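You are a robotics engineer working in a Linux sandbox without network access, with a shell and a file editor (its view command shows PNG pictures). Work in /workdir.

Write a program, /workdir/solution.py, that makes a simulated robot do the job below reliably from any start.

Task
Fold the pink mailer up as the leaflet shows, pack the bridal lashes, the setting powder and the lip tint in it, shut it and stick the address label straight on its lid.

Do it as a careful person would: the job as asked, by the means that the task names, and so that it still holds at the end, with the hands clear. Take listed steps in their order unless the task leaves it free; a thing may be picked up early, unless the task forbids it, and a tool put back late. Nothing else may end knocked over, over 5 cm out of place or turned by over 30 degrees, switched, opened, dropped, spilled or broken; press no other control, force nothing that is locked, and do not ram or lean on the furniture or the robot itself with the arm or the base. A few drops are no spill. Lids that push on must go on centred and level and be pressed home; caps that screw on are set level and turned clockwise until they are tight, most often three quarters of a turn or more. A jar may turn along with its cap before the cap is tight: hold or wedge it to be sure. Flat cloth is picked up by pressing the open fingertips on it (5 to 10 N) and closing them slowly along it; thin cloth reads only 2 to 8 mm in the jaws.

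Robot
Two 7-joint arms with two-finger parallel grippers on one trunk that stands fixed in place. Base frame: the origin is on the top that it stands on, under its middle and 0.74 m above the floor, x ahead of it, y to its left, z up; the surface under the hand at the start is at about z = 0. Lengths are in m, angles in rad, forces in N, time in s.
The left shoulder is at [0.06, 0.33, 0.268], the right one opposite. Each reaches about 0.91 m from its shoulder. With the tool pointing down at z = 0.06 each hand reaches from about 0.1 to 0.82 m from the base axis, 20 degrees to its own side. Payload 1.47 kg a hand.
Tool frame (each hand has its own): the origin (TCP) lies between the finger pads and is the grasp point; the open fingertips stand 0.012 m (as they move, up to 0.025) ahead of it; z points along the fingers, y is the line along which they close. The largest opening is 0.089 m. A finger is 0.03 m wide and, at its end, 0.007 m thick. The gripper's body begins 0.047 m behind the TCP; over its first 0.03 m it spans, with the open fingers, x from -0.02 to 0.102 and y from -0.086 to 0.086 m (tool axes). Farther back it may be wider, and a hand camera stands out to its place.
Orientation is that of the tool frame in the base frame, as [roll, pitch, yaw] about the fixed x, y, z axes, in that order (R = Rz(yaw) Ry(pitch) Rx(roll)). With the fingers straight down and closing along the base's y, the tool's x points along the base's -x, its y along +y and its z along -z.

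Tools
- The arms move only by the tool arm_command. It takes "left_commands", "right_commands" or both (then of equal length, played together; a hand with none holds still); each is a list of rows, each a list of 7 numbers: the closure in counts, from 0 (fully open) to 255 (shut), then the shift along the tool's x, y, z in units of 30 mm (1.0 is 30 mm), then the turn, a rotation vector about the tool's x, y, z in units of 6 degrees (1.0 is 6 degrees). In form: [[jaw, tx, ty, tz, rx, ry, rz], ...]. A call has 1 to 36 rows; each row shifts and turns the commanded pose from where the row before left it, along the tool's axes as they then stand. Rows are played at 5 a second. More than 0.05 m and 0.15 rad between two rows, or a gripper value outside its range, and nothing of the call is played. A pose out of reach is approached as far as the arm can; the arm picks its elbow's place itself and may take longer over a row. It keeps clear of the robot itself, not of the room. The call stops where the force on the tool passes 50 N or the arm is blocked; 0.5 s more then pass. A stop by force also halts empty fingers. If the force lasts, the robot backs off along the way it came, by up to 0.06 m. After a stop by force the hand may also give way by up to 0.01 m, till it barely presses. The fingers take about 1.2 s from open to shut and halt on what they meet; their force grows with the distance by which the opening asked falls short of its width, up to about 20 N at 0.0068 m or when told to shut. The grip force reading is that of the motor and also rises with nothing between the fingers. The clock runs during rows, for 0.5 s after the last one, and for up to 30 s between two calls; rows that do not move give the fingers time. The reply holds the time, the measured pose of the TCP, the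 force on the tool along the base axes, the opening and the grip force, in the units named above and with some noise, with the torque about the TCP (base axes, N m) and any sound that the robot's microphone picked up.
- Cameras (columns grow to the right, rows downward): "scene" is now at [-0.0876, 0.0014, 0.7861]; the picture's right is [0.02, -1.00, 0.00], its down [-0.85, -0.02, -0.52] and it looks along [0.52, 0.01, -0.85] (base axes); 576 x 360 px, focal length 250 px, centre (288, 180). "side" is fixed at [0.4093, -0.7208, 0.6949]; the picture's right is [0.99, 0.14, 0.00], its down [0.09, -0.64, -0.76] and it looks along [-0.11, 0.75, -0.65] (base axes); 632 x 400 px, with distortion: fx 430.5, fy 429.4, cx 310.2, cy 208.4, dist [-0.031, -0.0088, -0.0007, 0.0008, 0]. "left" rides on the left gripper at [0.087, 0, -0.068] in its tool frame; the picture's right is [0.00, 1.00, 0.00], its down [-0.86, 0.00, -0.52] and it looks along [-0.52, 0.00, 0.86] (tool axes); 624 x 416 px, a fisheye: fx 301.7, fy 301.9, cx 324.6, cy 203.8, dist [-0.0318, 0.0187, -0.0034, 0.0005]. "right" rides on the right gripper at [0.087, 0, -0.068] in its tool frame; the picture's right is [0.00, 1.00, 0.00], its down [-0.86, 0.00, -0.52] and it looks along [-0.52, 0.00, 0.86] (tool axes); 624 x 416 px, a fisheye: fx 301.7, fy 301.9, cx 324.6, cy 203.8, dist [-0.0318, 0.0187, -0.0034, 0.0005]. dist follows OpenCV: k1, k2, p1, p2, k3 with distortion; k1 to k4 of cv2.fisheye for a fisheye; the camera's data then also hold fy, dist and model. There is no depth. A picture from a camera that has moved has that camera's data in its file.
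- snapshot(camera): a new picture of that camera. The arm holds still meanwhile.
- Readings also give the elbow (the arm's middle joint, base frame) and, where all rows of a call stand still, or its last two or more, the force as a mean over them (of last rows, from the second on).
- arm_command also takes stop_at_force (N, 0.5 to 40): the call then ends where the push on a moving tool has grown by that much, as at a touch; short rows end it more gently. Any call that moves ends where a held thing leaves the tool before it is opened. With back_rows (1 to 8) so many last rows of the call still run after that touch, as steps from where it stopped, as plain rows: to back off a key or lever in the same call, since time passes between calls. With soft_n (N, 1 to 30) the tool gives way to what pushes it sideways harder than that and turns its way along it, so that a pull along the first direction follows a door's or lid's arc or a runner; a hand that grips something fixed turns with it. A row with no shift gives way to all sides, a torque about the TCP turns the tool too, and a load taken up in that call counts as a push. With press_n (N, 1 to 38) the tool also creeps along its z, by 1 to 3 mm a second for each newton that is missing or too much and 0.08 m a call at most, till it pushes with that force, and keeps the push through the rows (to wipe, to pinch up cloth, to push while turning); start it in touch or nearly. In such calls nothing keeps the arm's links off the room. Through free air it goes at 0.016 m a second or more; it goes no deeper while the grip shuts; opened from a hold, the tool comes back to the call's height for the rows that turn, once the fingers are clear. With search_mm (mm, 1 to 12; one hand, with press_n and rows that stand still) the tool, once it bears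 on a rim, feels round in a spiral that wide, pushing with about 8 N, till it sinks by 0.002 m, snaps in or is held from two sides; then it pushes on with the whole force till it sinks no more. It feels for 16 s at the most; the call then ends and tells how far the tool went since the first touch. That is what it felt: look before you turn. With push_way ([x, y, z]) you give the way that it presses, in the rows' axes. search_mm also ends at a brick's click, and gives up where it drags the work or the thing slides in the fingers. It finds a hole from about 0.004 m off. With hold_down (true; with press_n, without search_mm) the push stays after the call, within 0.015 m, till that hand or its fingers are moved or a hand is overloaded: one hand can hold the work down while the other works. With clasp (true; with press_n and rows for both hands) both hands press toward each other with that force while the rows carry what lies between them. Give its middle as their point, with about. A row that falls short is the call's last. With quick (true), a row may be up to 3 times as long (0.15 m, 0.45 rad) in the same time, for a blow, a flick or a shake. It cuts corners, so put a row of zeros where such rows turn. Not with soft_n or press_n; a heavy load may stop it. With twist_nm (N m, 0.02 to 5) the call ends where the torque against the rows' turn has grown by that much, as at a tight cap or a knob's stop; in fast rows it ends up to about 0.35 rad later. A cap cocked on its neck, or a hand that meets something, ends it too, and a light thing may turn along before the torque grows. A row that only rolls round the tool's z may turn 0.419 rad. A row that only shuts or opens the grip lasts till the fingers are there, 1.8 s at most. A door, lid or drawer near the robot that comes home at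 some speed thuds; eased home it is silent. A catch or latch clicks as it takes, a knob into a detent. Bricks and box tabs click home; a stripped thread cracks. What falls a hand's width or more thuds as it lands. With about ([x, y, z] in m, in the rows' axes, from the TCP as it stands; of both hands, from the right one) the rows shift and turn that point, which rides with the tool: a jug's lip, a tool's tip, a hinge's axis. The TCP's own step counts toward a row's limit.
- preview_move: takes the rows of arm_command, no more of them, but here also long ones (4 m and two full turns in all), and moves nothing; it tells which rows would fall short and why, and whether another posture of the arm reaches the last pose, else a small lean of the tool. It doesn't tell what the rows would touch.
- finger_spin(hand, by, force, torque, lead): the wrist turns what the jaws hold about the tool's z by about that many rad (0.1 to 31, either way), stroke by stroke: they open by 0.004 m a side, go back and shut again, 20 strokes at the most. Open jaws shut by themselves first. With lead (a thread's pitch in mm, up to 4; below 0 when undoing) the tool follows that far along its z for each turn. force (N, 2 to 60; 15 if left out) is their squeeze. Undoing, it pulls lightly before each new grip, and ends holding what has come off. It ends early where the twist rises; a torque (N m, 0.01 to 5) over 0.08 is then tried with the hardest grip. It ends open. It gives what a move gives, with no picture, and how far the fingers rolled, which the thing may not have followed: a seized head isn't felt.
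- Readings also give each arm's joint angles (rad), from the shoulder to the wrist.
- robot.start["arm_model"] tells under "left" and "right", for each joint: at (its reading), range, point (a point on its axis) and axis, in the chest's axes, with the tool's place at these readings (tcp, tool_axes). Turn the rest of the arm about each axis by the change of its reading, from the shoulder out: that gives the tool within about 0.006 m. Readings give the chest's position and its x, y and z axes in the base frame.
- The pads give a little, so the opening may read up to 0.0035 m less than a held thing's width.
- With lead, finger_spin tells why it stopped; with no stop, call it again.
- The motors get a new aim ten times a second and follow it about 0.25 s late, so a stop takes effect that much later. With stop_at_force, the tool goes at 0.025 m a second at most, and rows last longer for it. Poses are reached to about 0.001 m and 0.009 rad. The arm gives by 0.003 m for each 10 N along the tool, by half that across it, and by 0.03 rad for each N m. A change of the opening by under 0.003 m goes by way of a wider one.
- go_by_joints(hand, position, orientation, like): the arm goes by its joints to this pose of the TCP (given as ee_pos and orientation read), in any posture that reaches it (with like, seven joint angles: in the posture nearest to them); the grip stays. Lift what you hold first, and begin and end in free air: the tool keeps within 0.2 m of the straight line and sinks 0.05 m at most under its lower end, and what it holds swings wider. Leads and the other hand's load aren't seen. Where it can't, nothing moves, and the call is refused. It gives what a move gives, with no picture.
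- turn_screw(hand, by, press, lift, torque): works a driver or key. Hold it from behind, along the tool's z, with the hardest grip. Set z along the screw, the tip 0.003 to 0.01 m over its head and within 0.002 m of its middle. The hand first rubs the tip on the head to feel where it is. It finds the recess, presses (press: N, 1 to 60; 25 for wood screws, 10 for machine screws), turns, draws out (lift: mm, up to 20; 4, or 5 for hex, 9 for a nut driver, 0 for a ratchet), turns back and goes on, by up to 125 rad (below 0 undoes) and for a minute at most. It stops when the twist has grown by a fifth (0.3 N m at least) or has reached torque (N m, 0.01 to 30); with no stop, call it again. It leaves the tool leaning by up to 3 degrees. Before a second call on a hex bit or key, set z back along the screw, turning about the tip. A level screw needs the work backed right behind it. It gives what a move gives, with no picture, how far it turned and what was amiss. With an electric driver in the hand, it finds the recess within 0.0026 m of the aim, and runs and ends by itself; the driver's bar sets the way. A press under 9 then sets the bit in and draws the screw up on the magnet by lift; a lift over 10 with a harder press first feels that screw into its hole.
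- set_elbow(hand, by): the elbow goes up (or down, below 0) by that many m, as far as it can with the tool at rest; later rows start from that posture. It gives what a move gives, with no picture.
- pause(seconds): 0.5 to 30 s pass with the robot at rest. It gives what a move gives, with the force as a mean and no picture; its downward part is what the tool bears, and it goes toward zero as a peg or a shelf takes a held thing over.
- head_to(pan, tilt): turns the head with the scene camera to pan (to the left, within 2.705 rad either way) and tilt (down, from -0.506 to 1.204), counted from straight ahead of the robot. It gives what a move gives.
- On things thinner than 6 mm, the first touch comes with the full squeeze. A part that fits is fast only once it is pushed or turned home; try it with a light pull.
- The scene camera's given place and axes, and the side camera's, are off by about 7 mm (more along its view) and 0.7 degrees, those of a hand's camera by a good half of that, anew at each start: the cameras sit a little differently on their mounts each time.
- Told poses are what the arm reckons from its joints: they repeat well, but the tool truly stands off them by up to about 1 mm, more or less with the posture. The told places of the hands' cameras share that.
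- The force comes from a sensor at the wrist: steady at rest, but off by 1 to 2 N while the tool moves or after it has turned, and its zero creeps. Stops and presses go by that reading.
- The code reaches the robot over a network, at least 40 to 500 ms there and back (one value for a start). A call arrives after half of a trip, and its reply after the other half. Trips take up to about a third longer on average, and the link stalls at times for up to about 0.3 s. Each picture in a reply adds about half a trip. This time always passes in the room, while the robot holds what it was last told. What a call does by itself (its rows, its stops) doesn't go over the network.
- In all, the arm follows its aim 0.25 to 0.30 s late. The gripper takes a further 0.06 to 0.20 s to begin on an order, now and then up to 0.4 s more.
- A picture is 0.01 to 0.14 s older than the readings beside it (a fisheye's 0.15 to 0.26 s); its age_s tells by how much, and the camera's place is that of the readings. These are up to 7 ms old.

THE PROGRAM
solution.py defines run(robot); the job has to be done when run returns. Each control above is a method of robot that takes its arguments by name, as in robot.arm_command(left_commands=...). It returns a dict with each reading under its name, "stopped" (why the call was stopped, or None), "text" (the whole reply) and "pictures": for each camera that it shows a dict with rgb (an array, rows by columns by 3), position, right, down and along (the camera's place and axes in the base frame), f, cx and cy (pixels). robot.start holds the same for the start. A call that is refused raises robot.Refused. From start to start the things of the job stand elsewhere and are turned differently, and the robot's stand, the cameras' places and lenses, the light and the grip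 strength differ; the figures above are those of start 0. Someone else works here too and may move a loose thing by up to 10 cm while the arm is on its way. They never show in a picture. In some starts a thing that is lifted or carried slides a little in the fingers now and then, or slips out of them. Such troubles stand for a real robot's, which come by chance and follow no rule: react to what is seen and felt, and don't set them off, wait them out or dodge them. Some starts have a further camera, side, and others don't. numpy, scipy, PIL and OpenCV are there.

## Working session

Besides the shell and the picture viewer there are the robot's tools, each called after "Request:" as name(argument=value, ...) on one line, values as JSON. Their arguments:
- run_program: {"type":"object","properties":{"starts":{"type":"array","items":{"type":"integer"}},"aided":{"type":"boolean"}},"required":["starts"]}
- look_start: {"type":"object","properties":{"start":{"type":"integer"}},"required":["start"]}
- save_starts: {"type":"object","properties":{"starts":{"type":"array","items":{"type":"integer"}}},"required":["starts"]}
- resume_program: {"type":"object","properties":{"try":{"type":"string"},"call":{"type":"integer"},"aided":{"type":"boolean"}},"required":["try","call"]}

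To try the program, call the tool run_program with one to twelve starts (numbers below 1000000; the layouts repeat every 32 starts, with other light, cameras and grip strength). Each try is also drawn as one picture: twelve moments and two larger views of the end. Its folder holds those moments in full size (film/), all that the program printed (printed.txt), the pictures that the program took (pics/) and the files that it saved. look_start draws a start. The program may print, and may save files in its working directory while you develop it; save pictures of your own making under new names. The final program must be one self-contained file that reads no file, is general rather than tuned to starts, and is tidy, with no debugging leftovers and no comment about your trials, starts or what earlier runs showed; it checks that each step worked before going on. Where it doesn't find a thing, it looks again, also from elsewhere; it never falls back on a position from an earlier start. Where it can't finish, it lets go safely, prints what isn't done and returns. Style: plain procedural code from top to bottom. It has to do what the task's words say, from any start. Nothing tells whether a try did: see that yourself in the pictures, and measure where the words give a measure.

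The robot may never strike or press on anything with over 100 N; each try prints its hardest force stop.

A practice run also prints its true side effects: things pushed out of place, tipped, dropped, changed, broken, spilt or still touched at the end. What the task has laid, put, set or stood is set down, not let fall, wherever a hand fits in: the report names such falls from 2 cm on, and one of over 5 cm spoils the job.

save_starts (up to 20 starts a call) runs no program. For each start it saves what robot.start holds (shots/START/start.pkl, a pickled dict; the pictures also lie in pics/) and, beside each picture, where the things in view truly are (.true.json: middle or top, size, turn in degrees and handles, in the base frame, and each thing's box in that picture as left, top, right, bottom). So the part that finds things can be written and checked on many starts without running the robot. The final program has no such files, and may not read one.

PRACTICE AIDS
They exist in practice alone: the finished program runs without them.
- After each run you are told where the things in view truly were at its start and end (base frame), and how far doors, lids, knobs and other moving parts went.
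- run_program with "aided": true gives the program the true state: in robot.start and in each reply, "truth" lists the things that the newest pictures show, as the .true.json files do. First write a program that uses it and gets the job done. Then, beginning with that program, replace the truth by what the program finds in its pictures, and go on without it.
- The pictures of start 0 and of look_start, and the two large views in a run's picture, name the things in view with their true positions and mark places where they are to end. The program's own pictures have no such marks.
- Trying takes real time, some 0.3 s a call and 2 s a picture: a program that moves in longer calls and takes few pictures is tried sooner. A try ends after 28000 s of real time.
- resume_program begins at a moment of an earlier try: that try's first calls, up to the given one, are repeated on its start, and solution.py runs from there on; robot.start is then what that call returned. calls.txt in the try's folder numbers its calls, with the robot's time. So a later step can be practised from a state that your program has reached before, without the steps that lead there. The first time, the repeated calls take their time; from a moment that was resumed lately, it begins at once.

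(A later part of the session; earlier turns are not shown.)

```bash
cd /workdir && cat dev/core.py && cat dev/mk.sh
```

```text
import re

import cv2
import numpy as np
from scipy.spatial.transform import Rotation

HANDS = ('left', 'right')
SHOULDER = {'left': np.array([60.0, 330.0, 268.0]), 'right': np.array([60.0, -330.0, 268.0])}
FINGERS_DOWN = np.diag([1.0, -1.0, -1.0])
UP = np.array([0.0, 0.0, 1.0])
OPEN = 88.8
TIP = (0, 0, 25)
HAND_BALLS = np.array([(0, 0, -70, 55), (-35, 0, -100, 32), (90, 0, -80, 35), (0, 0, -160, 45), (0, 0, -240, 60)], float)

S = {'aim': {}, 'gap': {}}


class Failed(Exception):
    pass


# ---------------------------------------------------------------- geometry

def turn(axis, degrees):
    if isinstance(axis, str):
        axis = np.eye(3)['xyz'.index(axis)]
    return Rotation.from_rotvec(np.radians(degrees) * np.array(axis, float)).as_matrix()


def heading(degrees):
    return np.array([np.cos(np.radians(degrees)), np.sin(np.radians(degrees)), 0.0])


def wrap(degrees, period=360):
    return (degrees + period / 2) % period - period / 2


def set_mailer(x, y, yaw):
    S['origin'], S['yaw'], S['axes'] = np.array([x, y, 0.0]), yaw, turn('z', yaw)


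def to_base(points):
    return np.asarray(points, float) @ S['axes'].T + S['origin']


def to_mailer(points):
    return (np.asarray(points, float) - S['origin']) @ S['axes']


def hand_on(side):
    """The hand on the mailer's right (+1) or left (-1)."""
    return 'left' if side * S['axes'][1, 0] > 0 else 'right'


def tool(azimuth, pitch=0, roll=0):
    """Tool axes with the camera toward the azimuth; pitch swings the fingers that way, roll to its left."""
    return turn('z', azimuth) @ FINGERS_DOWN @ turn('y', pitch) @ turn('x', roll)


def at(point, axes, spot=TIP):
    """The pose that puts a spot of the tool on a point of the mailer's frame."""
    axes = S['axes'] @ axes
    return to_base(point) - axes @ np.array(spot, float), axes


def ahead(gap):
    """How far the fingertips stand ahead of the TCP at an opening."""
    return np.sqrt(55 ** 2 - (gap / 2 - 9) ** 2) - 29.3


# ---------------------------------------------------------------- motion

def note(reply):
    S['reply'] = reply
    return reply


def pose(hand):
    reply = S['reply']
    return 1000 * np.array(reply[hand + '_ee_pos']), Rotation.from_euler('xyz', reply[hand + '_orientation']).as_matrix()


def force(hand):
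    return np.array(S['reply'].get(hand + '_mean force', S['reply'][hand + '_force']))


def opening(hand):
    return 1000 * S['reply'][hand + '_opening']


def wait(seconds):
    note(S['robot'].pause(seconds=seconds))


def line(start, end, step=45.0, swing=0.14):
    shift = end[0] - start[0]
    spin = Rotation.from_matrix(start[1].T @ end[1]).as_rotvec()
    count = max(1, int(np.ceil(max(np.linalg.norm(shift) / step, np.linalg.norm(spin) / swing) - 1e-6)))
    return [(start[0] + shift * k / count, start[1] @ Rotation.from_rotvec(spin * k / count).as_matrix(), *end[2:])
            for k in range(1, count + 1)]


def play(ways, step=45.0, **options):
    """Moves the hands through their waypoints (position, axes[, opening]). Tells whether they got through."""
    paths = {}
    for hand, way in ways.items():
        paths[hand], gap = [], S['gap'][hand]
        for start, end in zip([S['aim'][hand]] + way, way):
            gap = end[2] if len(end) > 2 else gap
            paths[hand] += line(start, (*end[:2], gap), step)
    first, length = 0, max(len(path) for path in paths.values())
    while first < length:
        commands = {}
        for hand, path in paths.items():
            rows = commands[hand + '_commands'] = []
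            for k in range(first, min(length, first + 36)):
                position, axes, S['gap'][hand] = path[min(k, len(path) - 1)]
                before, frame = S['aim'][hand]
                rows.append([float(np.clip(255 * (1 - S['gap'][hand] / OPEN), 0, 255))]
                            + (frame.T @ (position - before) / 30).tolist()
                            + (Rotation.from_matrix(frame.T @ axes).as_rotvec(degrees=True) / 6).tolist())
                S['aim'][hand] = (position, axes)
        reply = note(S['robot'].arm_command(**commands, **options))
        parted = re.search(r'stopped in row (\d+).*left the tool', reply['text'])
        if reply['stopped'] or 'out of reach' in reply['text']:
            settle(*paths)
            if not parted:
                return False
        elif 'press_n' in options:
            for hand in paths:
                S['aim'][hand] = shifted(pose(hand), -force(hand) / [2, 2, 3])
        first += int(parted.group(1)) if parted else 36
    return True


def move(ways, **options):
    if not play(ways, **options):
        raise Failed('a hand was stopped on its way')


def shifted(where, by):
    return where[0] + np.array(by, float), where[1]


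def nudge(hand, by, **options):
    return play({hand: [shifted(S['aim'][hand], by)]}, **options)


def settle(*hands):
    """Takes the measured pose of hands in free air as their aim."""
    for hand in hands:
        S['aim'][hand] = pose(hand)


def twist_and_lean(hand, where):
    """Splits an attitude into a turn about the vertical, within the wrist's range, and a lean."""
    along = where[1][:, 2]
    axis = np.cross(-UP, along)
    lean = axis / (np.linalg.norm(axis) + 1e-12) * np.arccos(np.clip(-along[2], -1, 1))
    side = Rotation.from_rotvec(-lean).apply(where[1][:, 0])
    out = where[0] - 247 * along - SHOULDER[hand]
    radial = np.degrees(np.arctan2(out[1], out[0]))
    return radial + wrap(np.degrees(np.arctan2(side[1], side[0])) - radial), lean


def clear_of(other, where):
    """The pose, shifted level as far as it takes to keep clear of the other hand."""
    balls = [p[0] + HAND_BALLS[:, :3] @ p[1].T for p in (where, other)]
    away = (balls[0][0] - balls[1][0]) * [1, 1, 0]
    away /= np.linalg.norm(away)
    for shift in range(0, 150, 5):
        gaps = np.linalg.norm(balls[0][:, None] + shift * away - balls[1], axis=2) - HAND_BALLS[:, 3] - HAND_BALLS[:, 3:]
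        if gaps.min() > 25:
            break
    return (where[0] + shift * away, *where[1:])


def route(hand, goal, height, other=None):
    """Waypoints up to a height, across and down to the goal."""
    start = S['aim'][hand]
    (twist0, lean0), (twist1, lean1) = twist_and_lean(hand, start), twist_and_lean(hand, goal)
    begin, end = (np.r_[p[0][:2], max(height, p[0][2])] for p in (start, goal))
    way = line(start, (begin, start[1])) if begin[2] > start[0][2] + 0.1 else []
    swing = np.hypot(np.radians(twist1 - twist0), np.linalg.norm(lean1 - lean0))
    count = max(1, int(np.ceil(max(np.linalg.norm(end - begin) / 45, swing / 0.13))))
    for share in np.linspace(0, 1, count + 1)[1:]:
        lean = Rotation.from_rotvec(lean0 + (lean1 - lean0) * share).as_matrix()
        way.append((begin + (end - begin) * share, lean @ tool(twist0 + (twist1 - twist0) * share), *goal[2:]))
        if other and share < 1:
            way[-1] = clear_of(other, way[-1])
    return way + [goal]


def travel(goals, height=130):
    idle = [S['aim'][hand] for hand in HANDS if hand not in goals]
    done = play({hand: route(hand, goal, height, *idle) for hand, goal in goals.items()})
    settle(*goals)
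    if not done:
        raise Failed('an arm could not get to its place')


def straighten(hand):
    """Untwists an arm whose upper link has wound round on the way."""
    joints = S['reply'][hand + '_joint angles']
    if abs(joints[2]) > 0.6:
        position, axes = pose(hand)
        out = position - 247 * axes[:, 2] - SHOULDER[hand]
        radial = np.arctan2(out[1], out[0])
        like = [radial, -0.4, 0, joints[3], 0, 1, radial - np.radians(twist_and_lean(hand, (position, axes))[0])]
        note(S['robot'].go_by_joints(hand=hand, position=(position / 1000).tolist(), like=like,
                                     orientation=Rotation.from_matrix(axes).as_euler('xyz').tolist()))
        settle(hand)


def hold(hand, against=(0, 0, 0), push=33):
    """Presses the card down under the fingertips and keeps it so, leaning against the push to come."""
    options = dict(press_n=push, hold_down=True, push_way=(S['aim'][hand][1].T @ -UP).tolist())
    play({hand: [shifted(S['aim'][hand], -6 * UP)] * 4}, **options)
    drag = (force(hand) - S['axes'] @ np.array(against, float)) * [1, 1, 0]
    play({hand: [shifted(S['aim'][hand], drag / 2.5)] * 2}, **options)


def let_up(hand, by=20):
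    play({hand: [shifted(pose(hand), UP * by)]})
    settle(hand)

cd /workdir; cat dev/core.py dev/fold.py dev/shut.py dev/dbg.py dev/${1:-e1}.py > solution.py; python3 -m py_compile solution.py
```

```bash
cd /workdir && cat dev/fold.py
```

```text
# ---------------------------------------------------------------- folding

def outward(side, pitch=0, lean=0):
    """Tool axes with the camera toward a side; the hand leans toward the mailer's front."""
    return tool(90 - 90 * side, pitch, lean * side)


def touch_table(hand, where):
    """Feels for the table under a pose and tells how much higher it lies."""
    nudge(hand, -11 * UP, step=2, stop_at_force=5)
    return pose(hand)[0][2] - where[0][2]


def raise_front(side=1):
    holder, worker = hand_on(side), hand_on(-side)
    travel({holder: (*at((55 * side, 22, 6), tool(-90)), 0)})
    hold(holder, (0, 3, 0))
    gap, rise = 44, 8
    half, crease, level = gap / 2 + 2.3, np.array([-45 * side, -51.5, 1.5]), np.zeros(3)

    def behind(angle, lap, inset=0, pitch=0, roll=0, yaw=0):
        axes = tool(-90, -pitch) @ turn('z', side * yaw) @ turn('x', -side * roll)
        edge = (0, -68.8 + inset - half * np.sin(np.radians(abs(yaw))), -1.5)
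        spot = (-16, 0, ahead(gap) - lap + half * np.tan(np.radians(roll)))
        return at(crease + turn('x', -angle) @ edge + level, axes, spot)

    beside = behind(0, 0, -5, yaw=3)
    travel({worker: (*shifted(beside, 5 * UP), gap)})
    level[2] = touch_table(worker, beside) + 0.4
    move({worker: [behind(0, 0, -1, yaw=3)]})
    roll, lifted = np.degrees(np.arcsin(rise / 2 / half)), np.degrees(rise / 68.8)
    way = [behind(0, 0, yaw=3)] * 4 + [behind(0, 0, roll=roll * k, yaw=3) for k in (0.5, 1)]
    way += [behind(0, 0, roll=roll, yaw=yaw) for yaw in (0, -3, -3)]
    way += [behind(lifted * (1 + k), rise, roll=roll * (1 - k), yaw=-3) for k in (0.5, 1)]
    way += [behind(angle, rise) for angle in np.linspace(2 * lifted, 35, 7)[1:]]
    move({worker: way}, press_n=7, push_way=[-1, 0, 0])
    way = [behind(a, 8 + (a - 35) / 6, pitch=(a - 35) / 2.5) for a in (45, 60, 75, 90)]
    way += [behind(a, 0, 17, 25) for a in (105, 120, 132, 142)]
    move({worker: way})
    snap('side', 'scene'); check('front max')
    wait(7)
    move({worker: way[-2::-1]})
    let_up(holder)
    settle(worker)


def lever_back(side):
    """Creases the back wall by swinging the base up by its front wall, which the hand on that side grips."""
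    lifter, holder = hand_on(side), hand_on(-side)
    travel({holder: (*at((-55 * side, 90, 7), outward(-side, 0, -5)), 0)})
    hold(holder, push=27)

    def raised(angle):
        wall = turn('x', -0.33 * angle)
        return at((0, 51.5, 1.5) + turn('x', -angle) @ (0, -103, 0) + wall @ (55 * side, 0, 38), wall @ outward(side, -5))

    move({lifter: [raised(a) for a in (11, 22, 33, 44, 55, 68)]})
    wait(2)
    move({lifter: [raised(a) for a in (58, 46, 34)]})
    let_up(holder, 100)
    move({lifter: [raised(a) for a in (22, 10, 0)]})


def push_back(side, rest=27):
    holder, worker = hand_on(-side), hand_on(side)

    def behind(x, radius, angle, lean, lap=0, above=0):
        axes = tool(90, -lean, side * np.interp(x, (0, 120), (0, 8)))
        return at((x * side, 51.5, 1.5 + above) + turn('x', angle) @ (0, radius, -1.5), axes, (-16, 0, 25 - lap))

    wall = turn('x', 18)
    move({worker: [at((55 * side, -51.5, 1.5) + wall @ (0, 0, 38), wall @ outward(side, -5))]})
    travel({holder: (*at((-70 * side, -28, 5), tool(-90, -17), (16, 0, 25)), 0)}, 120)
    hold(holder, (0, -3, 0), 30)
    snap('side'); check('held')
    let_go(worker)
    travel({worker: (*behind(122, 170, rest - 2, 8, 30), 0)}, 170)
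    snap('side'); check('p0')
    way = [behind(122, 149, *p) for p in ((rest + 5, 8, 30), (rest + 15, 8, 25), (60, 10, 20), (75, 14, 18), (90, 22, 18))]
    way += [behind(*p) for p in ((100, 122, 98, 22), (60, 115, 100, 22), (-10, 90, 100, 22))]
    way += [behind(-55, *p) for p in ((69, 103, 22, 0, 13), (69, 116, 22, 0, 11), (69, 130, 24, 0, 7), (60, 143, 26), (58, 152, 27))]
    move({worker: way})
    snap('side'); check('p1')
    let_up(holder, 12)
    move({holder: [shifted(S['aim'][holder], S['axes'] @ by) for by in ((0, -15, 30), (-110 * side, -25, 50))]})
    snap('side'); check('p2')
    nudge(worker, S['axes'] @ (0, 1, -15), step=5)
    snap('side'); check('p3')
    wait(8)
    snap('side'); check('back max')
    move({worker: [behind(-55, 56, a, 26) for a in (152, 135, 115, 95, 65)] + [behind(-10, 90, 35, 24), behind(20, 140, 28, 15)]})
    settle(worker)


def carry(hand, x, y, yaw):
    """Slides the mailer, which the hand grips, to a new place."""
    position, axes = S['aim'][hand]
    spot, attitude = to_mailer(position), S['axes'].T @ axes
    start = np.r_[S['origin'][:2], S['yaw']]
    way = []
    for share in np.linspace(0, 1, 9)[1:]:
        set_mailer(*(start + share * (np.array([x, y, yaw]) - start)))
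        way.append(at(spot, attitude, (0, 0, 0)))
    return move({hand: way})


def front_grip(side, lean, tilt=0, far=0):
    """The pose of a hand on the front wall, with the mailer tilted up about the end on that hand's side."""
    axes, end = turn('x', lean) @ outward(side, -20), far * side
    tip = turn('y', tilt * side)
    return at((end, -51.5, 1.5) + tip @ (turn('x', lean) @ (-end, 0, 38)), tip @ axes)


def grip_front(side, middle=True, gap=66):
    hand, grip = hand_on(side), front_grip(side, 0) if middle else at((55 * side, -51.5, 39.5), outward(side, -5))
    travel({hand: (*shifted(grip, -50 * grip[1][:, 2]), gap)})
    move({hand: [grip, (*grip, 0)]})


def let_go(hand, gap=40, back=45):
    grip = S['aim'][hand]
    move({hand: [(*grip, gap), shifted(grip, -back * grip[1][:, 2])]})
    settle(hand)


def park(side, height=100):
    travel({hand_on(side): at((240 * side, -20, 260), outward(side))}, height)
    straighten(hand_on(side))


def fold_ears(side, slack):
    worker = hand_on(side)

    def behind(wall, angle, reach=37, clear=0):
        b = np.radians(angle)
        give = np.interp(angle, (0, 90, 170), (0, 1.5, 5)) * slack * (wall > 0)
        off = 1.5 + (5 if wall > 0 else 8) * abs(np.cos(b)) + clear
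        point = (side * (90 + reach * np.cos(b) + off * max(0, np.sin(b))), wall * (51.5 - reach * np.sin(b) + off * np.cos(b) + give),
                 np.interp(angle, (30, 150), (28 if wall > 0 else 22, 17)))
        lean = np.interp(angle, (30, 150), (0, 25 if wall > 0 else -10))
        return at(point, outward(side, np.interp(angle, (10, 70, 150), (-40 if wall > 0 else -25, -25, -15)), lean), (-16, 0, 25))

    travel({worker: (*shifted(behind(1, -40, 33, 22), S['axes'] @ [40 * side, 0, 0]), 0)}, 100)
    for wall, start in ((1, [behind(1, -40, 33, 22), behind(1, -25, 35, 5)]), (-1, [behind(-1, 0, 58, 20), behind(-1, 0, 37, 20)])):
        move({worker: start + [behind(wall, a) for a in (0, 30, 60, 90, 120, 145, 160, 170)]})
        wait(4)
        move({worker: [behind(wall, a) for a in (150, 120, 90, 60)] + [behind(wall, 30, 70)]})


def right_back_wall(side):
    worker = hand_on(side)
    way = [at((45 * side, y, z), tool(-90, 5), (16, 0, 25)) for y, z in ((225, 125), (200, 140), (170, 165), (120, 188), (70, 195))]
    travel({worker: (*way[0], 0)}, 250)
    move({worker: way})
    snap('side'); check('pushed')
    move({worker: way[:1:-1] + [shifted(way[1], 35 * UP)]})
    snap('side'); check('righted')


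def roll_side(side, far):
    holder, worker = hand_on(-side), hand_on(side)
    tilt = np.degrees(np.arcsin(65 / (far + 93.3)))

    def under(share, angle, clear=0):
        t, a = np.radians((tilt * share, angle))
        edge = (side * ((far + 93.3) * np.cos(t) - far + 143 * np.cos(a) + clear), -5, (far + 93.3) * np.sin(t) + 143 * np.sin(a))
        return at(edge, tool(-90, 0, -20 * side), (0, 13 * side, -10))

    def over(x, z, gap, lean):
        return (*at((side * x, -3, z), tool(-90, 0, -lean * side), (0, gap / 2 * side, ahead(gap))), gap)

    def wedge(z, span, gap=15):
        return over(94.8 - span, z, gap, -np.degrees((gap - span) / (71 - z)))

    travel({worker: (*shifted(under(1, tilt - 4, 25), 70 * UP), 0)}, 250)
    move({holder: [front_grip(-side, 10 * (far > 100)), front_grip(-side, 10 * (far > 100), tilt, far)]})
    move({worker: [under(1, tilt - 4, 25), under(1, tilt - 4, 5)]})
    steps = ((1, tilt + 4, 10), (1, 30, 10), (0.67, 37, 10), (0.33, 45, 10), (0, 55, 10), (0, 65, 5), (0, 76, 0), (0, 88, 0))
    move({worker: [under(*step[:2]) for step in steps],
          holder: [front_grip(-side, lean * (far > 100), tilt * share, far) for share, _, lean in steps]})
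    move({worker: [over(*p) for p in ((90, 108, 15, 20), (78, 104, 30, 20), (66, 96, 40, 20), (59, 84, 40, 20), (58, 70, 40, 20),
                                      (57, 55, 40, 15), (56, 42, 40, 8), (55, 32, 40, 0), (55, 19, 40, 0))]
          + [wedge(*p) for p in ((19, 32, 32), (20, 24, 25), (22, 18, 20), (24, 12), (24, 12), (24, 12))]})
    move({worker: [wedge(*p) for p in ((26, 10), (27, 8), (27, 6), (24, 5), (18, 6), (17, 10), (18, 14))]}, step=1)
    snap(worker); check('drawn')
    let_go(worker, 30, 72)
    snap(worker); check('rel')


def press_tab(side):
    worker = hand_on(side)
    move({worker: [(*at((88 * side, -5, 92), tool(-90)), 0), at((88 * side, -5, 77), tool(-90))]})
    move({worker: [S['aim'][worker]] * 8}, press_n=14)
    let_up(worker)
    snap(worker); check('pressed')


def make_side(side, first):
    park(side)
    grip_front(-side)
    fold_ears(side, 0.4 * first)
    snap('side'); check('ears')
    if first:
        right_back_wall(side)
    roll_side(side, 236.4 if first else 94.8)
    press_tab(side)
    park(side)
    if first:
        carry(hand_on(-side), 420, -10, 90)
    let_go(hand_on(-side))
```

```bash
cd /workdir && cat dev/shut.py dev/dbg.py dev/e2.py dev/e1.py
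```

```text
# ---------------------------------------------------------------- packing

def wrist_distance(hand, where):
    return np.linalg.norm(where[0] - 247 * where[1][:, 2] - SHOULDER[hand])


def grip_for(hand, name, centre, yaw):
    """The most upright grip across an item that the arm can reach: its azimuth, pitch and pose."""
    out = centre - SHOULDER[hand]
    radial = np.degrees(np.arctan2(out[1], out[0]))
    length, width, height = ITEMS[name]
    azimuths = [radial + wrap(yaw + quarter - radial, 180) for quarter in ((0, 90) if length == width else (0,))]
    for pitch in sorted(range(-36, 37, 3), key=abs):
        for azimuth in azimuths:
            axes = tool(azimuth, pitch)
            lift = 3 + 16 * np.sin(np.radians(abs(pitch))) - height / 2
            grip = centre + lift * UP - ahead(width) * axes[:, 2], axes
            if wrist_distance(hand, grip) > 228:
                return azimuth, pitch, grip
    raise Failed(f'the {name} is out of reach')


def pack(name, floor):
    snap('scene'); centre, yaw = 1000 * np.array(T[name]['centre']), T[name]['yaw']
    length, width, height = ITEMS[name]
    hand = HANDS[int(centre[1] < 0)]
    side = 1 if hand_on(1) == hand else -1
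    azimuth, pitch, grip = grip_for(hand, name, centre, yaw)
    travel({hand: (*shifted(grip, 35 * UP), width + 24)}, 260)
    move({hand: [grip, (*grip, 0)]})
    spot = grip[1].T @ (centre - grip[0])
    place = at((0, 4, floor + height / 2), tool(-90, pitch) if length == width else outward(side, pitch), spot)
    travel({hand: shifted(place, 8 * UP)}, 260)
    print(name, pitch, opening(hand), end=' ')
    nudge(hand, -8.5 * UP, step=3)
    print(fm(pose(hand)[0] - place[0]), fm(force(hand)), end=' ')
    move({hand: [(*S['aim'][hand], width + 8), shifted(S['aim'][hand], 90 * UP)]})
    snap(hand); print(fm(to_mailer(1000 * np.array(T[name]['centre']))), T[name]['tilt'])


ITEMS = {'setting powder': (56, 56, 17), 'bridal lashes': (100, 50, 17), 'lip tint': (105, 24, 19)}

# ---------------------------------------------------------------- shutting

def fold_wing(side, lid):
    worker = hand_on(side)
    slope = turn('x', lid - 90)
    axes = turn('x', lid - 82) @ outward(side, -45)

    def finger(out, forward, gap):
        return (*at(LID_HINGE + slope @ (side * (82 + out), -forward, 52), axes, (-16, side * gap / 2, ahead(gap))), gap)

    travel({worker: finger(95, -30, 56)}, 150)
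    way = [finger(*p) for p in ((49, -30, 56), (49, -6, 56), (42, 25, 56), (29, 45, 56), (15, 52, 56), (0, 52, 60), (-15, 46, 60), (-26, 37, 52),
                                (-32, 29, 40), (-34, 20, 25), (-34, 9, 8), (-34, 5, 0))]
    move({worker: way})
    wait(7)
    snap('side'); check(f'pinched {opening(worker):.1f}')
    move({worker: way[-3:3:-1] + [finger(60, 52, 56)]})
    settle(worker)


LID_HINGE = np.array([0, 55, 70.4])


def hold_side(side):
    hand = hand_on(side)
    travel({hand: (*at((89 * side, 8, 78), outward(side, -19), (-16, 0, ahead(50))), 50)}, 130)
    hold(hand, push=22)


def bend_tuck(side, lid):
    worker = hand_on(side)

    def pinch(lid, upright):
        attitude = turn('x', upright - 90)
        return at(LID_HINGE + turn('x', lid) @ (20 * side, 99.7, 0) + attitude @ (0, 0, 30), attitude @ outward(side, -15))

    grip = pinch(lid, 85)
    travel({worker: (*shifted(grip, S['axes'] @ (0, 18, 50)), 80)}, 270)
    move({worker: [shifted(grip, S['axes'] @ (0, 18, 0)), (*grip, 0)]})
    print(opening(worker))
    way = [pinch(*p) for p in np.linspace((lid, 85), (12, 129), 6)]
    move({worker: way[1:]})
    wait(7)
    snap('side'); check('tuck')
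    move({worker: [pinch(30, 124), pinch(48, 119)]})
    let_go(worker, 50, 50)
    snap('side'); check('tuck')


def close_lid(side):
    worker = hand_on(side)

    def tip_at(y, z, lean=0):
        return at((0, y, z), outward(side, -8, lean), (16, 0, 25))

    def on_lid(angle, above=3):
        return tip_at(*(LID_HINGE + turn('x', angle) @ (0, 84, -above))[1:])

    travel({worker: (*tip_at(160, 112), 0)}, 270)
    WATCH[:] = ['lid', 'tuck flap', 'back wall']
    move({worker: [tip_at(125, 130), tip_at(95, 147), on_lid(90, 7), on_lid(110, 6), on_lid(130, 5), on_lid(150), on_lid(174)]})
    wait(8)
    snap('side'); check('set')
    move({worker: [on_lid(150), on_lid(130, 8), tip_at(-50, 150, 12), tip_at(-74, 130, 12)]})
    snap('side'); check('free')
    stepwise({worker: [tip_at(y, z, 12) for y, z in ((-64, 110), (-55, 104), (-45, 101), (-33, 100), (-33, 88), (-38, 75))]})
    move({worker: [tip_at(-62, 85, 10), tip_at(-52, 140), tip_at(-25, 140)]})
    snap('side'); check('in')
    stepwise({worker: [tip_at(-25, 110), tip_at(-28, 90), tip_at(-30, 76), tip_at(-30, 71), tip_at(-30, 67)]})
    wait(3)
    let_up(worker, 60)
    snap('side'); check('shut')

np.set_printoptions(suppress=True, precision=1, linewidth=170)
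T = {}; WATCH = ['back wall', 'front wall']
def note(reply):
    if 'left_ee_pos' in reply:
        S['reply'] = reply
        odd = [l for l in reply['text'].split('\n') if ('out of reach' in l or 'limit' in l or 'blocked' in l or 'sound' in l or 'click' in l or 'left the' in l) ]
        if odd: print('   !', ' | '.join(odd)[:260])
    if reply.get('truth'):
        S['seen'] = [t['name'].replace('pink mailer ', '') for t in reply['truth']]
        for t in reply['truth']: T[t['name'].replace('pink mailer ', '')] = t
    return reply
def snap(*cams):
    for c in cams: r = note(S['robot'].snapshot(camera=c))
    return r['pictures'][c]
def tip(h, spot=TIP):
    p, R = pose(h)
    return to_mailer(p + R @ np.array(spot, float))
def fm(v): return ','.join(f'{x:.1f}'.rstrip('0').rstrip('.') for x in v)
def check(tag='', hands=HANDS):
    m = T.get('pink mailer')
    s = ' '.join(f"{''.join(w[0] for w in n.split())}={T[n]['now']:.0f}" for n in sorted(S.get('seen', [])) if abs(T[n].get('now', 0)) > 1.5 and abs(T[n]['now'] - 90) > 1.5)
    if m: s += f" d={fm(to_mailer(1000 * np.array(m['centre']))[:2])},{wrap(m['yaw'] - S['yaw']):.1f}" + (f" tilt={m['tilt']}" if m['tilt'] else '')
    print(f"{tag} t{S['reply']['time_s']:.0f}", *[f"{h[0].upper()}({fm(np.round(tip(h)))})F({fm(force(h) @ S['axes'])})" for h in hands], s)
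def true_frame():
    m = T['pink mailer']; c = np.array(m['centre']); yaw = m['yaw']
    if 'left outer wall' in S['seen'] and 'right outer wall' in S['seen']:
        a, b = np.array(T['left outer wall']['pivot']), np.array(T['right outer wall']['pivot'])
        yaw += wrap(np.degrees(np.arctan2(*(b - a)[1::-1])) - yaw) * 0.6; c = (a + b + c) / 3
    set_mailer(1000 * c[0], 1000 * c[1], wrap(yaw))
def begin(robot):
    S['robot'] = robot
    note(robot.start)
    if 'reply' not in S: wait(0.5)
    for h in HANDS:
        settle(h); S['gap'][h] = opening(h) if S['reply'][h + '_grasp_force'] < 5 else 0
def stepwise(ways, cam='side', **options):
    for k in range(max(len(w) for w in ways.values())):
        ok = play({h: [w[k]] for h, w in ways.items()}, **options)
        if cam: snap(cam)
        print(fm(force(list(ways)[0]) @ S['axes']), round(opening(list(ways)[0]), 1), S['reply'][list(ways)[0] + '_grasp_force'], [round(T[n]['now']) for n in WATCH if n in T], end=' | ')
        if not ok: raise Failed('stop')
def run(robot):
    try: trial(robot)
    except Failed as e:
        import traceback; print('FAILED', e, [f'{f.name}:{f.lineno}' for f in traceback.extract_tb(e.__traceback__)][1:]); snap('scene'); check('at fail')
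LOG = []
_play = play
def play(ways, step=45.0, **options):
    import sys
    before = {h: (S['aim'][h], list(S['reply'][h + '_joint angles'])) for h in ways}
    ok = _play(ways, step, **options)
    f = sys._getframe(1); names = []
    while f: names.append(f'{f.f_code.co_name}:{f.f_lineno}'); f = f.f_back
    for h, way in ways.items():
        LOG.append(dict(hand=h, q0=before[h][1], q1=list(S['reply'][h + '_joint angles']), ok=ok, t=S['reply']['time_s'], F=force(h), at=names[:4],
                        path=[before[h][0]] + [q for a, b in zip([before[h][0]] + way, way) for q in line(a, b, step)]))
    return ok
_run = run
def run(robot):
    import pickle
    try: _run(robot)
    finally: pickle.dump(LOG, open('log.pkl', 'wb'))

def true_lid():
    snap('side', 'scene'); c = to_mailer(1000 * np.array(T[[n for n in S['seen'] if 'wing' in n][0]]['pivot'])) - LID_HINGE
    return np.degrees(np.arctan2(c[2], c[1]))

def trial(robot):
    begin(robot); snap('left'); true_frame(); lid = true_lid(); print(lid)
    bend_tuck(1, lid)
    hold_side(1); let_go('right', 24); close_lid(-1); let_up('left'); park(1); park(-1); wait(10); snap('side', 'scene'); check('end')

def trial(robot):
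    begin(robot); true_frame()
    raise_front(); snap('scene'); true_frame()
    park(1); grip_front(-1, 0); carry('right', 435, 45, 90); snap('side'); true_frame(); lever_back(-1); carry('right', 435, 45, 100); snap('side'); check('lever'); true_frame()
    push_back(-1); snap('side', 'scene'); check('back'); true_frame()
    if T['back wall']['now'] > 60:
        make_side(-1, 1); snap('side', 'scene'); check('side1'); true_frame()
```

Request:
resume_program(try="065_start0", call=169, aided=true)

```text
start 0: the program crashed; ended at 388 s after 3 calls; force stops 0; side effects: gift front is still touched; picture: runs/066_start0/film.png
truly, at the start (base frame, m): pink mailer middle [0.304, 0.05, 0.002], turned 94.0 degrees; bridal lashes middle [0.377, -0.289, 0.013], turned 89.0 degrees; pink mailer inside top [0.3, 0.05, 0.003], turned 94.0 degrees; setting powder middle [0.221, -0.285, 0.013], turned 89.0 degrees; lip tint middle [0.299, -0.287, 0.014], turned 89.0 degrees; address label middle [0.313, 0.386, 0.076], turned 79.0 degrees; pink mailer right front ear middle [0.381, 0.168, 0.002], turned to -0.0 degrees (shut 90.0, open 0.0); pink mailer front wall middle [0.39, 0.056, 0.002], turned to 0.0 degrees (shut 90.0, open 0.0); pink mailer right outer wall middle [0.296, 0.178, 0.002], turned to -0.0 degrees (shut 90.0, open 0.0); order tray middle [0.297, -0.287, 0.006], turned 89.0 degrees; pink mailer right wall top middle [0.294, 0.215, 0.002], turned to -0.0 degrees (shut 90.0, open 0.0); pink mailer left inner wall middle [0.317, -0.152, 0.002], turned to -0.0 degrees (shut 90.0, open 0.0); pink mailer right inner wall middle [0.291, 0.252, 0.002], turned to -0.0 degrees (shut 90.0, open 0.0); pink mailer left front ear middle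 [0.396, -0.057, 0.002], turned to -0.0 degrees (shut 90.0, open 0.0); pink mailer left wall top middle [0.315, -0.116, 0.002], turned to -0.0 degrees (shut 90.0, open 0.0); pink mailer right back ear middle [0.213, 0.157, 0.002], turned to 0.0 degrees (shut 90.0, open 0.0)
truly, at the end (base frame, m): pink mailer middle [0.379, 0.0, 0.002], turned 90.0 degrees; bridal lashes middle [0.376, 0.0, 0.029], turned -90.0 degrees; pink mailer inside top [0.375, 0.0, 0.003], turned 90.0 degrees; setting powder middle [0.375, 0.0, 0.012], turned 89.0 degrees; lip tint middle [0.376, -0.001, 0.047], turned -91.0 degrees; address label middle [0.313, 0.386, 0.076], turned 79.0 degrees; pink mailer front wall middle [0.431, 0.0, 0.036], turned to 89.3 degrees (shut 90.0, open 0.0); pink mailer left front ear middle [0.408, -0.09, 0.035], turned to 89.4 degrees (shut 90.0, open 0.0); pink mailer left inner wall middle [0.379, -0.086, 0.037], turned to 90.2 degrees (shut 90.0, open 0.0); pink mailer left wall top middle [0.379, -0.09, 0.071], turned to 89.2 degrees (shut 90.0, open 0.0); pink mailer left outer wall middle [0.379, -0.093, 0.036], turned to 89.6 degrees (shut 90.0, open 0.0); pink mailer back wall middle [0.328, 0.0, 0.036], turned to 90.1 degrees (shut 90.0, open 0.0); pink mailer right wall top middle [0.379, 0.091, 0.071], turned to 89.2 degrees (shut 90.0, open 0.0); pink mailer right inner wall middle [0.379, 0.087, 0.037], turned to 90.2 degrees (shut 90.0, open 0.0); pink mailer right outer wall middle [0.379, 0.094, 0.036], turned to 89.6 degrees (shut 90.0, open 0.0); pink mailer right lid wing middle [0.325, 0.077, 0.126], turned to 102.7 degrees (shut 90.0, open 0.0)
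truly, parts that move: pink mailer right front ear turns from 90 (shut) to 0 (open) degrees: -0 at the start, -0 to 89.5 on the way, 89.5 at the end; pink mailer front wall turns from 90 (shut) to 0 (open) degrees: 0 at the start, 0 to 90 on the way, 89.3 at the end; pink mailer right outer wall turns from 90 (shut) to 0 (open) degrees: -0 at the start, -0 to 89.6 on the way, 89.6 at the end; pink mailer right wall top turns from 90 (shut) to 0 (open) degrees: -0 at the start, -0 to 90 on the way, 89.2 at the end; pink mailer left inner wall turns from 90 (shut) to 0 (open) degrees: -0 at the start, -0 to 90.2 on the way, 90.2 at the end; pink mailer right inner wall turns from 90 (shut) to 0 (open) degrees: -0 at the start, -0 to 90.2 on the way, 90.2 at the end; pink mailer left front ear turns from 90 (shut) to 0 (open) degrees: -0 at the start, -0 to 89.4 on the way, 89.4 at the end; pink mailer left wall top turns from 90 (shut) to 0 (open) degrees: -0 at the start, -0 to 90 on the way, 89.2 at the end
Traceback (most recent call last):
  File "solution.py", line 614, in run
    try: _run(robot)
         ~~~~^^^^^^^
  File "solution.py", line 596, in run
    try: trial(robot)
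         ~~~~~^^^^^^^
  File "solution.py", line 622, in trial
    begin(robot); snap('left'); true_frame(); lid = true_lid(); print(lid)
                                                    ~~~~~~~~^^
  File "solution.py", line 618, in true_lid
    snap('side', 'scene'); c = to_mailer(1000 * np.array(T[[n for n in S['seen'] if 'wing' in n][0]]['pivot'])) - LID_HINGE
                                                           ~~~~~~~~~~~~~~~~~~~~~~~~~~~~~~~~~~~~~^^^
IndexError: list index out of range
```

```bash
cd /workdir && sed -i "s/T\[\[n for n in S\['seen'\] if 'wing' in n\]\[0\]\]/T[[n for n in T if 'wing' in n][0]]/" dev/dbg.py && sh dev/mk.sh e2
```

```text
(no output)
```

Request:
resume_program(try="065_start0", call=169, aided=true)

```text
start 0: the program ran to its end; ended at 470 s after 54 calls; force stops 0; side effects: gift on the floor; gift gloss on the floor; picture: runs/067_start0/film.png
truly, at the start (base frame, m): pink mailer middle [0.304, 0.05, 0.002], turned 94.0 degrees; bridal lashes middle [0.377, -0.289, 0.013], turned 89.0 degrees; pink mailer inside top [0.3, 0.05, 0.003], turned 94.0 degrees; setting powder middle [0.221, -0.285, 0.013], turned 89.0 degrees; lip tint middle [0.299, -0.287, 0.014], turned 89.0 degrees; address label middle [0.313, 0.386, 0.076], turned 79.0 degrees; pink mailer right front ear middle [0.381, 0.168, 0.002], turned to -0.0 degrees (shut 90.0, open 0.0); pink mailer front wall middle [0.39, 0.056, 0.002], turned to 0.0 degrees (shut 90.0, open 0.0); pink mailer right outer wall middle [0.296, 0.178, 0.002], turned to -0.0 degrees (shut 90.0, open 0.0); order tray middle [0.297, -0.287, 0.006], turned 89.0 degrees; pink mailer right wall top middle [0.294, 0.215, 0.002], turned to -0.0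 degrees (shut 90.0, open 0.0); pink mailer left inner wall middle [0.317, -0.152, 0.002], turned to -0.0 degrees (shut 90.0, open 0.0); pink mailer right inner wall middle [0.291, 0.252, 0.002], turned to -0.0 degrees (shut 90.0, open 0.0); pink mailer left front ear middle [0.396, -0.057, 0.002], turned to -0.0 degrees (shut 90.0, open 0.0); pink mailer left wall top middle [0.315, -0.116, 0.002], turned to -0.0 degrees (shut 90.0, open 0.0); pink mailer right back ear middle [0.213, 0.157, 0.002], turned to 0.0 degrees (shut 90.0, open 0.0)
truly, at the end (base frame, m): pink mailer middle [0.551, 0.048, -0.687], turned 92.0 degrees; bridal lashes middle [0.63, 0.015, -0.728], turned -89.0 degrees; lip tint middle [0.763, 0.05, -0.73], turned -115.0 degrees; address label middle [0.313, 0.386, 0.076], turned 79.0 degrees; order tray middle [0.297, -0.287, 0.006], turned 89.0 degrees; label feeder middle [0.253, 0.397, 0.038], turned 79.0 degrees
truly, parts that move: pink mailer right front ear turns from 90 (shut) to 0 (open) degrees: -0 at the start, -0 to -0 on the way, -0 at the end; pink mailer front wall turns from 90 (shut) to 0 (open) degrees: 0 at the start, 0 to 89.3 on the way, 89.1 at the end; pink mailer right outer wall turns from 90 (shut) to 0 (open) degrees: -0 at the start, -0 to 90 on the way, 89.7 at the end; pink mailer right wall top turns from 90 (shut) to 0 (open) degrees: -0 at the start, -0 to 94.9 on the way, 94.9 at the end; pink mailer left inner wall turns from 90 (shut) to 0 (open) degrees: -0 at the start, -0 to 90.7 on the way, 90.7 at the end; pink mailer right inner wall turns from 90 (shut) to 0 (open) degrees: -0 at the start, -0 to 91.2 on the way, 85.5 at the end; pink mailer left front ear turns from 90 (shut) to 0 (open)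 degrees: -0 at the start, -0 to 89.5 on the way, 89.4 at the end; pink mailer left wall top turns from 90 (shut) to 0 (open) degrees: -0 at the start, -0 to 89.2 on the way, 88.7 at the end
63.83280058075067
6.3
tuck t405 L(20,136,117)F(0.7,3.5,6.2) R(-0,-54,40)F(-0.8,-0.9,0.8) bw=86 llw=103 l=-72 rlw=103 tf=115 d=-0.3,-0.3,0.2
tuck t408 L(34,84,213)F(1.3,0,-0.8) R(1,-52,40)F(0.6,1.4,0.9) bw=87 rlw=103 tf=67 d=0.7,0.7,0.2
   ! stopped in row 7 (left hand): the held thing left the tool; the commanded pose is now the measured one
set t429 L(105,10,36)F(1.1,0.4,-2) R(15,-4,135)F(0.4,1,0.6) llw=103 l=5 riw=86 rlw=85 rwt=95 tf=55 d=8.9,-75.3,28.2
free t432 L(105,11,36)F(1.2,0.4,-2.1) R(18,-72,135)F(0.5,0.5,1)  d=48.2,-171.2,2.2 tilt=89
0.6,0.5,1.3 0.0 16.6 [5, 55, 91] | 0.8,0.5,1 0.0 16.6 [5, 55, 91] | 0.2,0.5,1 0.0 16.2 [5, 55, 91] | 0.6,0.5,0.8 0.0 16.3 [5, 55, 91] | 0.5,0.2,0.9 0.0 15.9 [5, 55, 91] | 0.5,0.3,0.9 0.0 16.4 [5, 55, 91] | in t441 L(105,10,36)F(1.3,0.7,-1.9) R(18,-23,145)F(0.6,0.5,0.6)  d=48.2,-171.2,2.2 tilt=89
0.3,0.7,0.5 0.0 16.2 [5, 55, 91] | 0.5,0.6,0.4 0.0 16.7 [5, 55, 91] | -0,0.7,0.1 0.0 16.3 [5, 55, 91] | 0.6,0.7,0.2 0.0 16.4 [5, 55, 91] | 0.4,1,0.4 0.0 15.6 [5, 55, 91] | shut t453 L(105,10,36)F(1,0.3,-2.2) R(20,-28,135)F(0.5,0.6,0.6)  d=48.2,-171.2,2.2 tilt=89
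end t469 L(240,-20,260)F(1.4,1.6,-2.4) R(-240,-20,260)F(0.1,0.4,0.3)  d=48.2,-171.2,2.2 tilt=89
```

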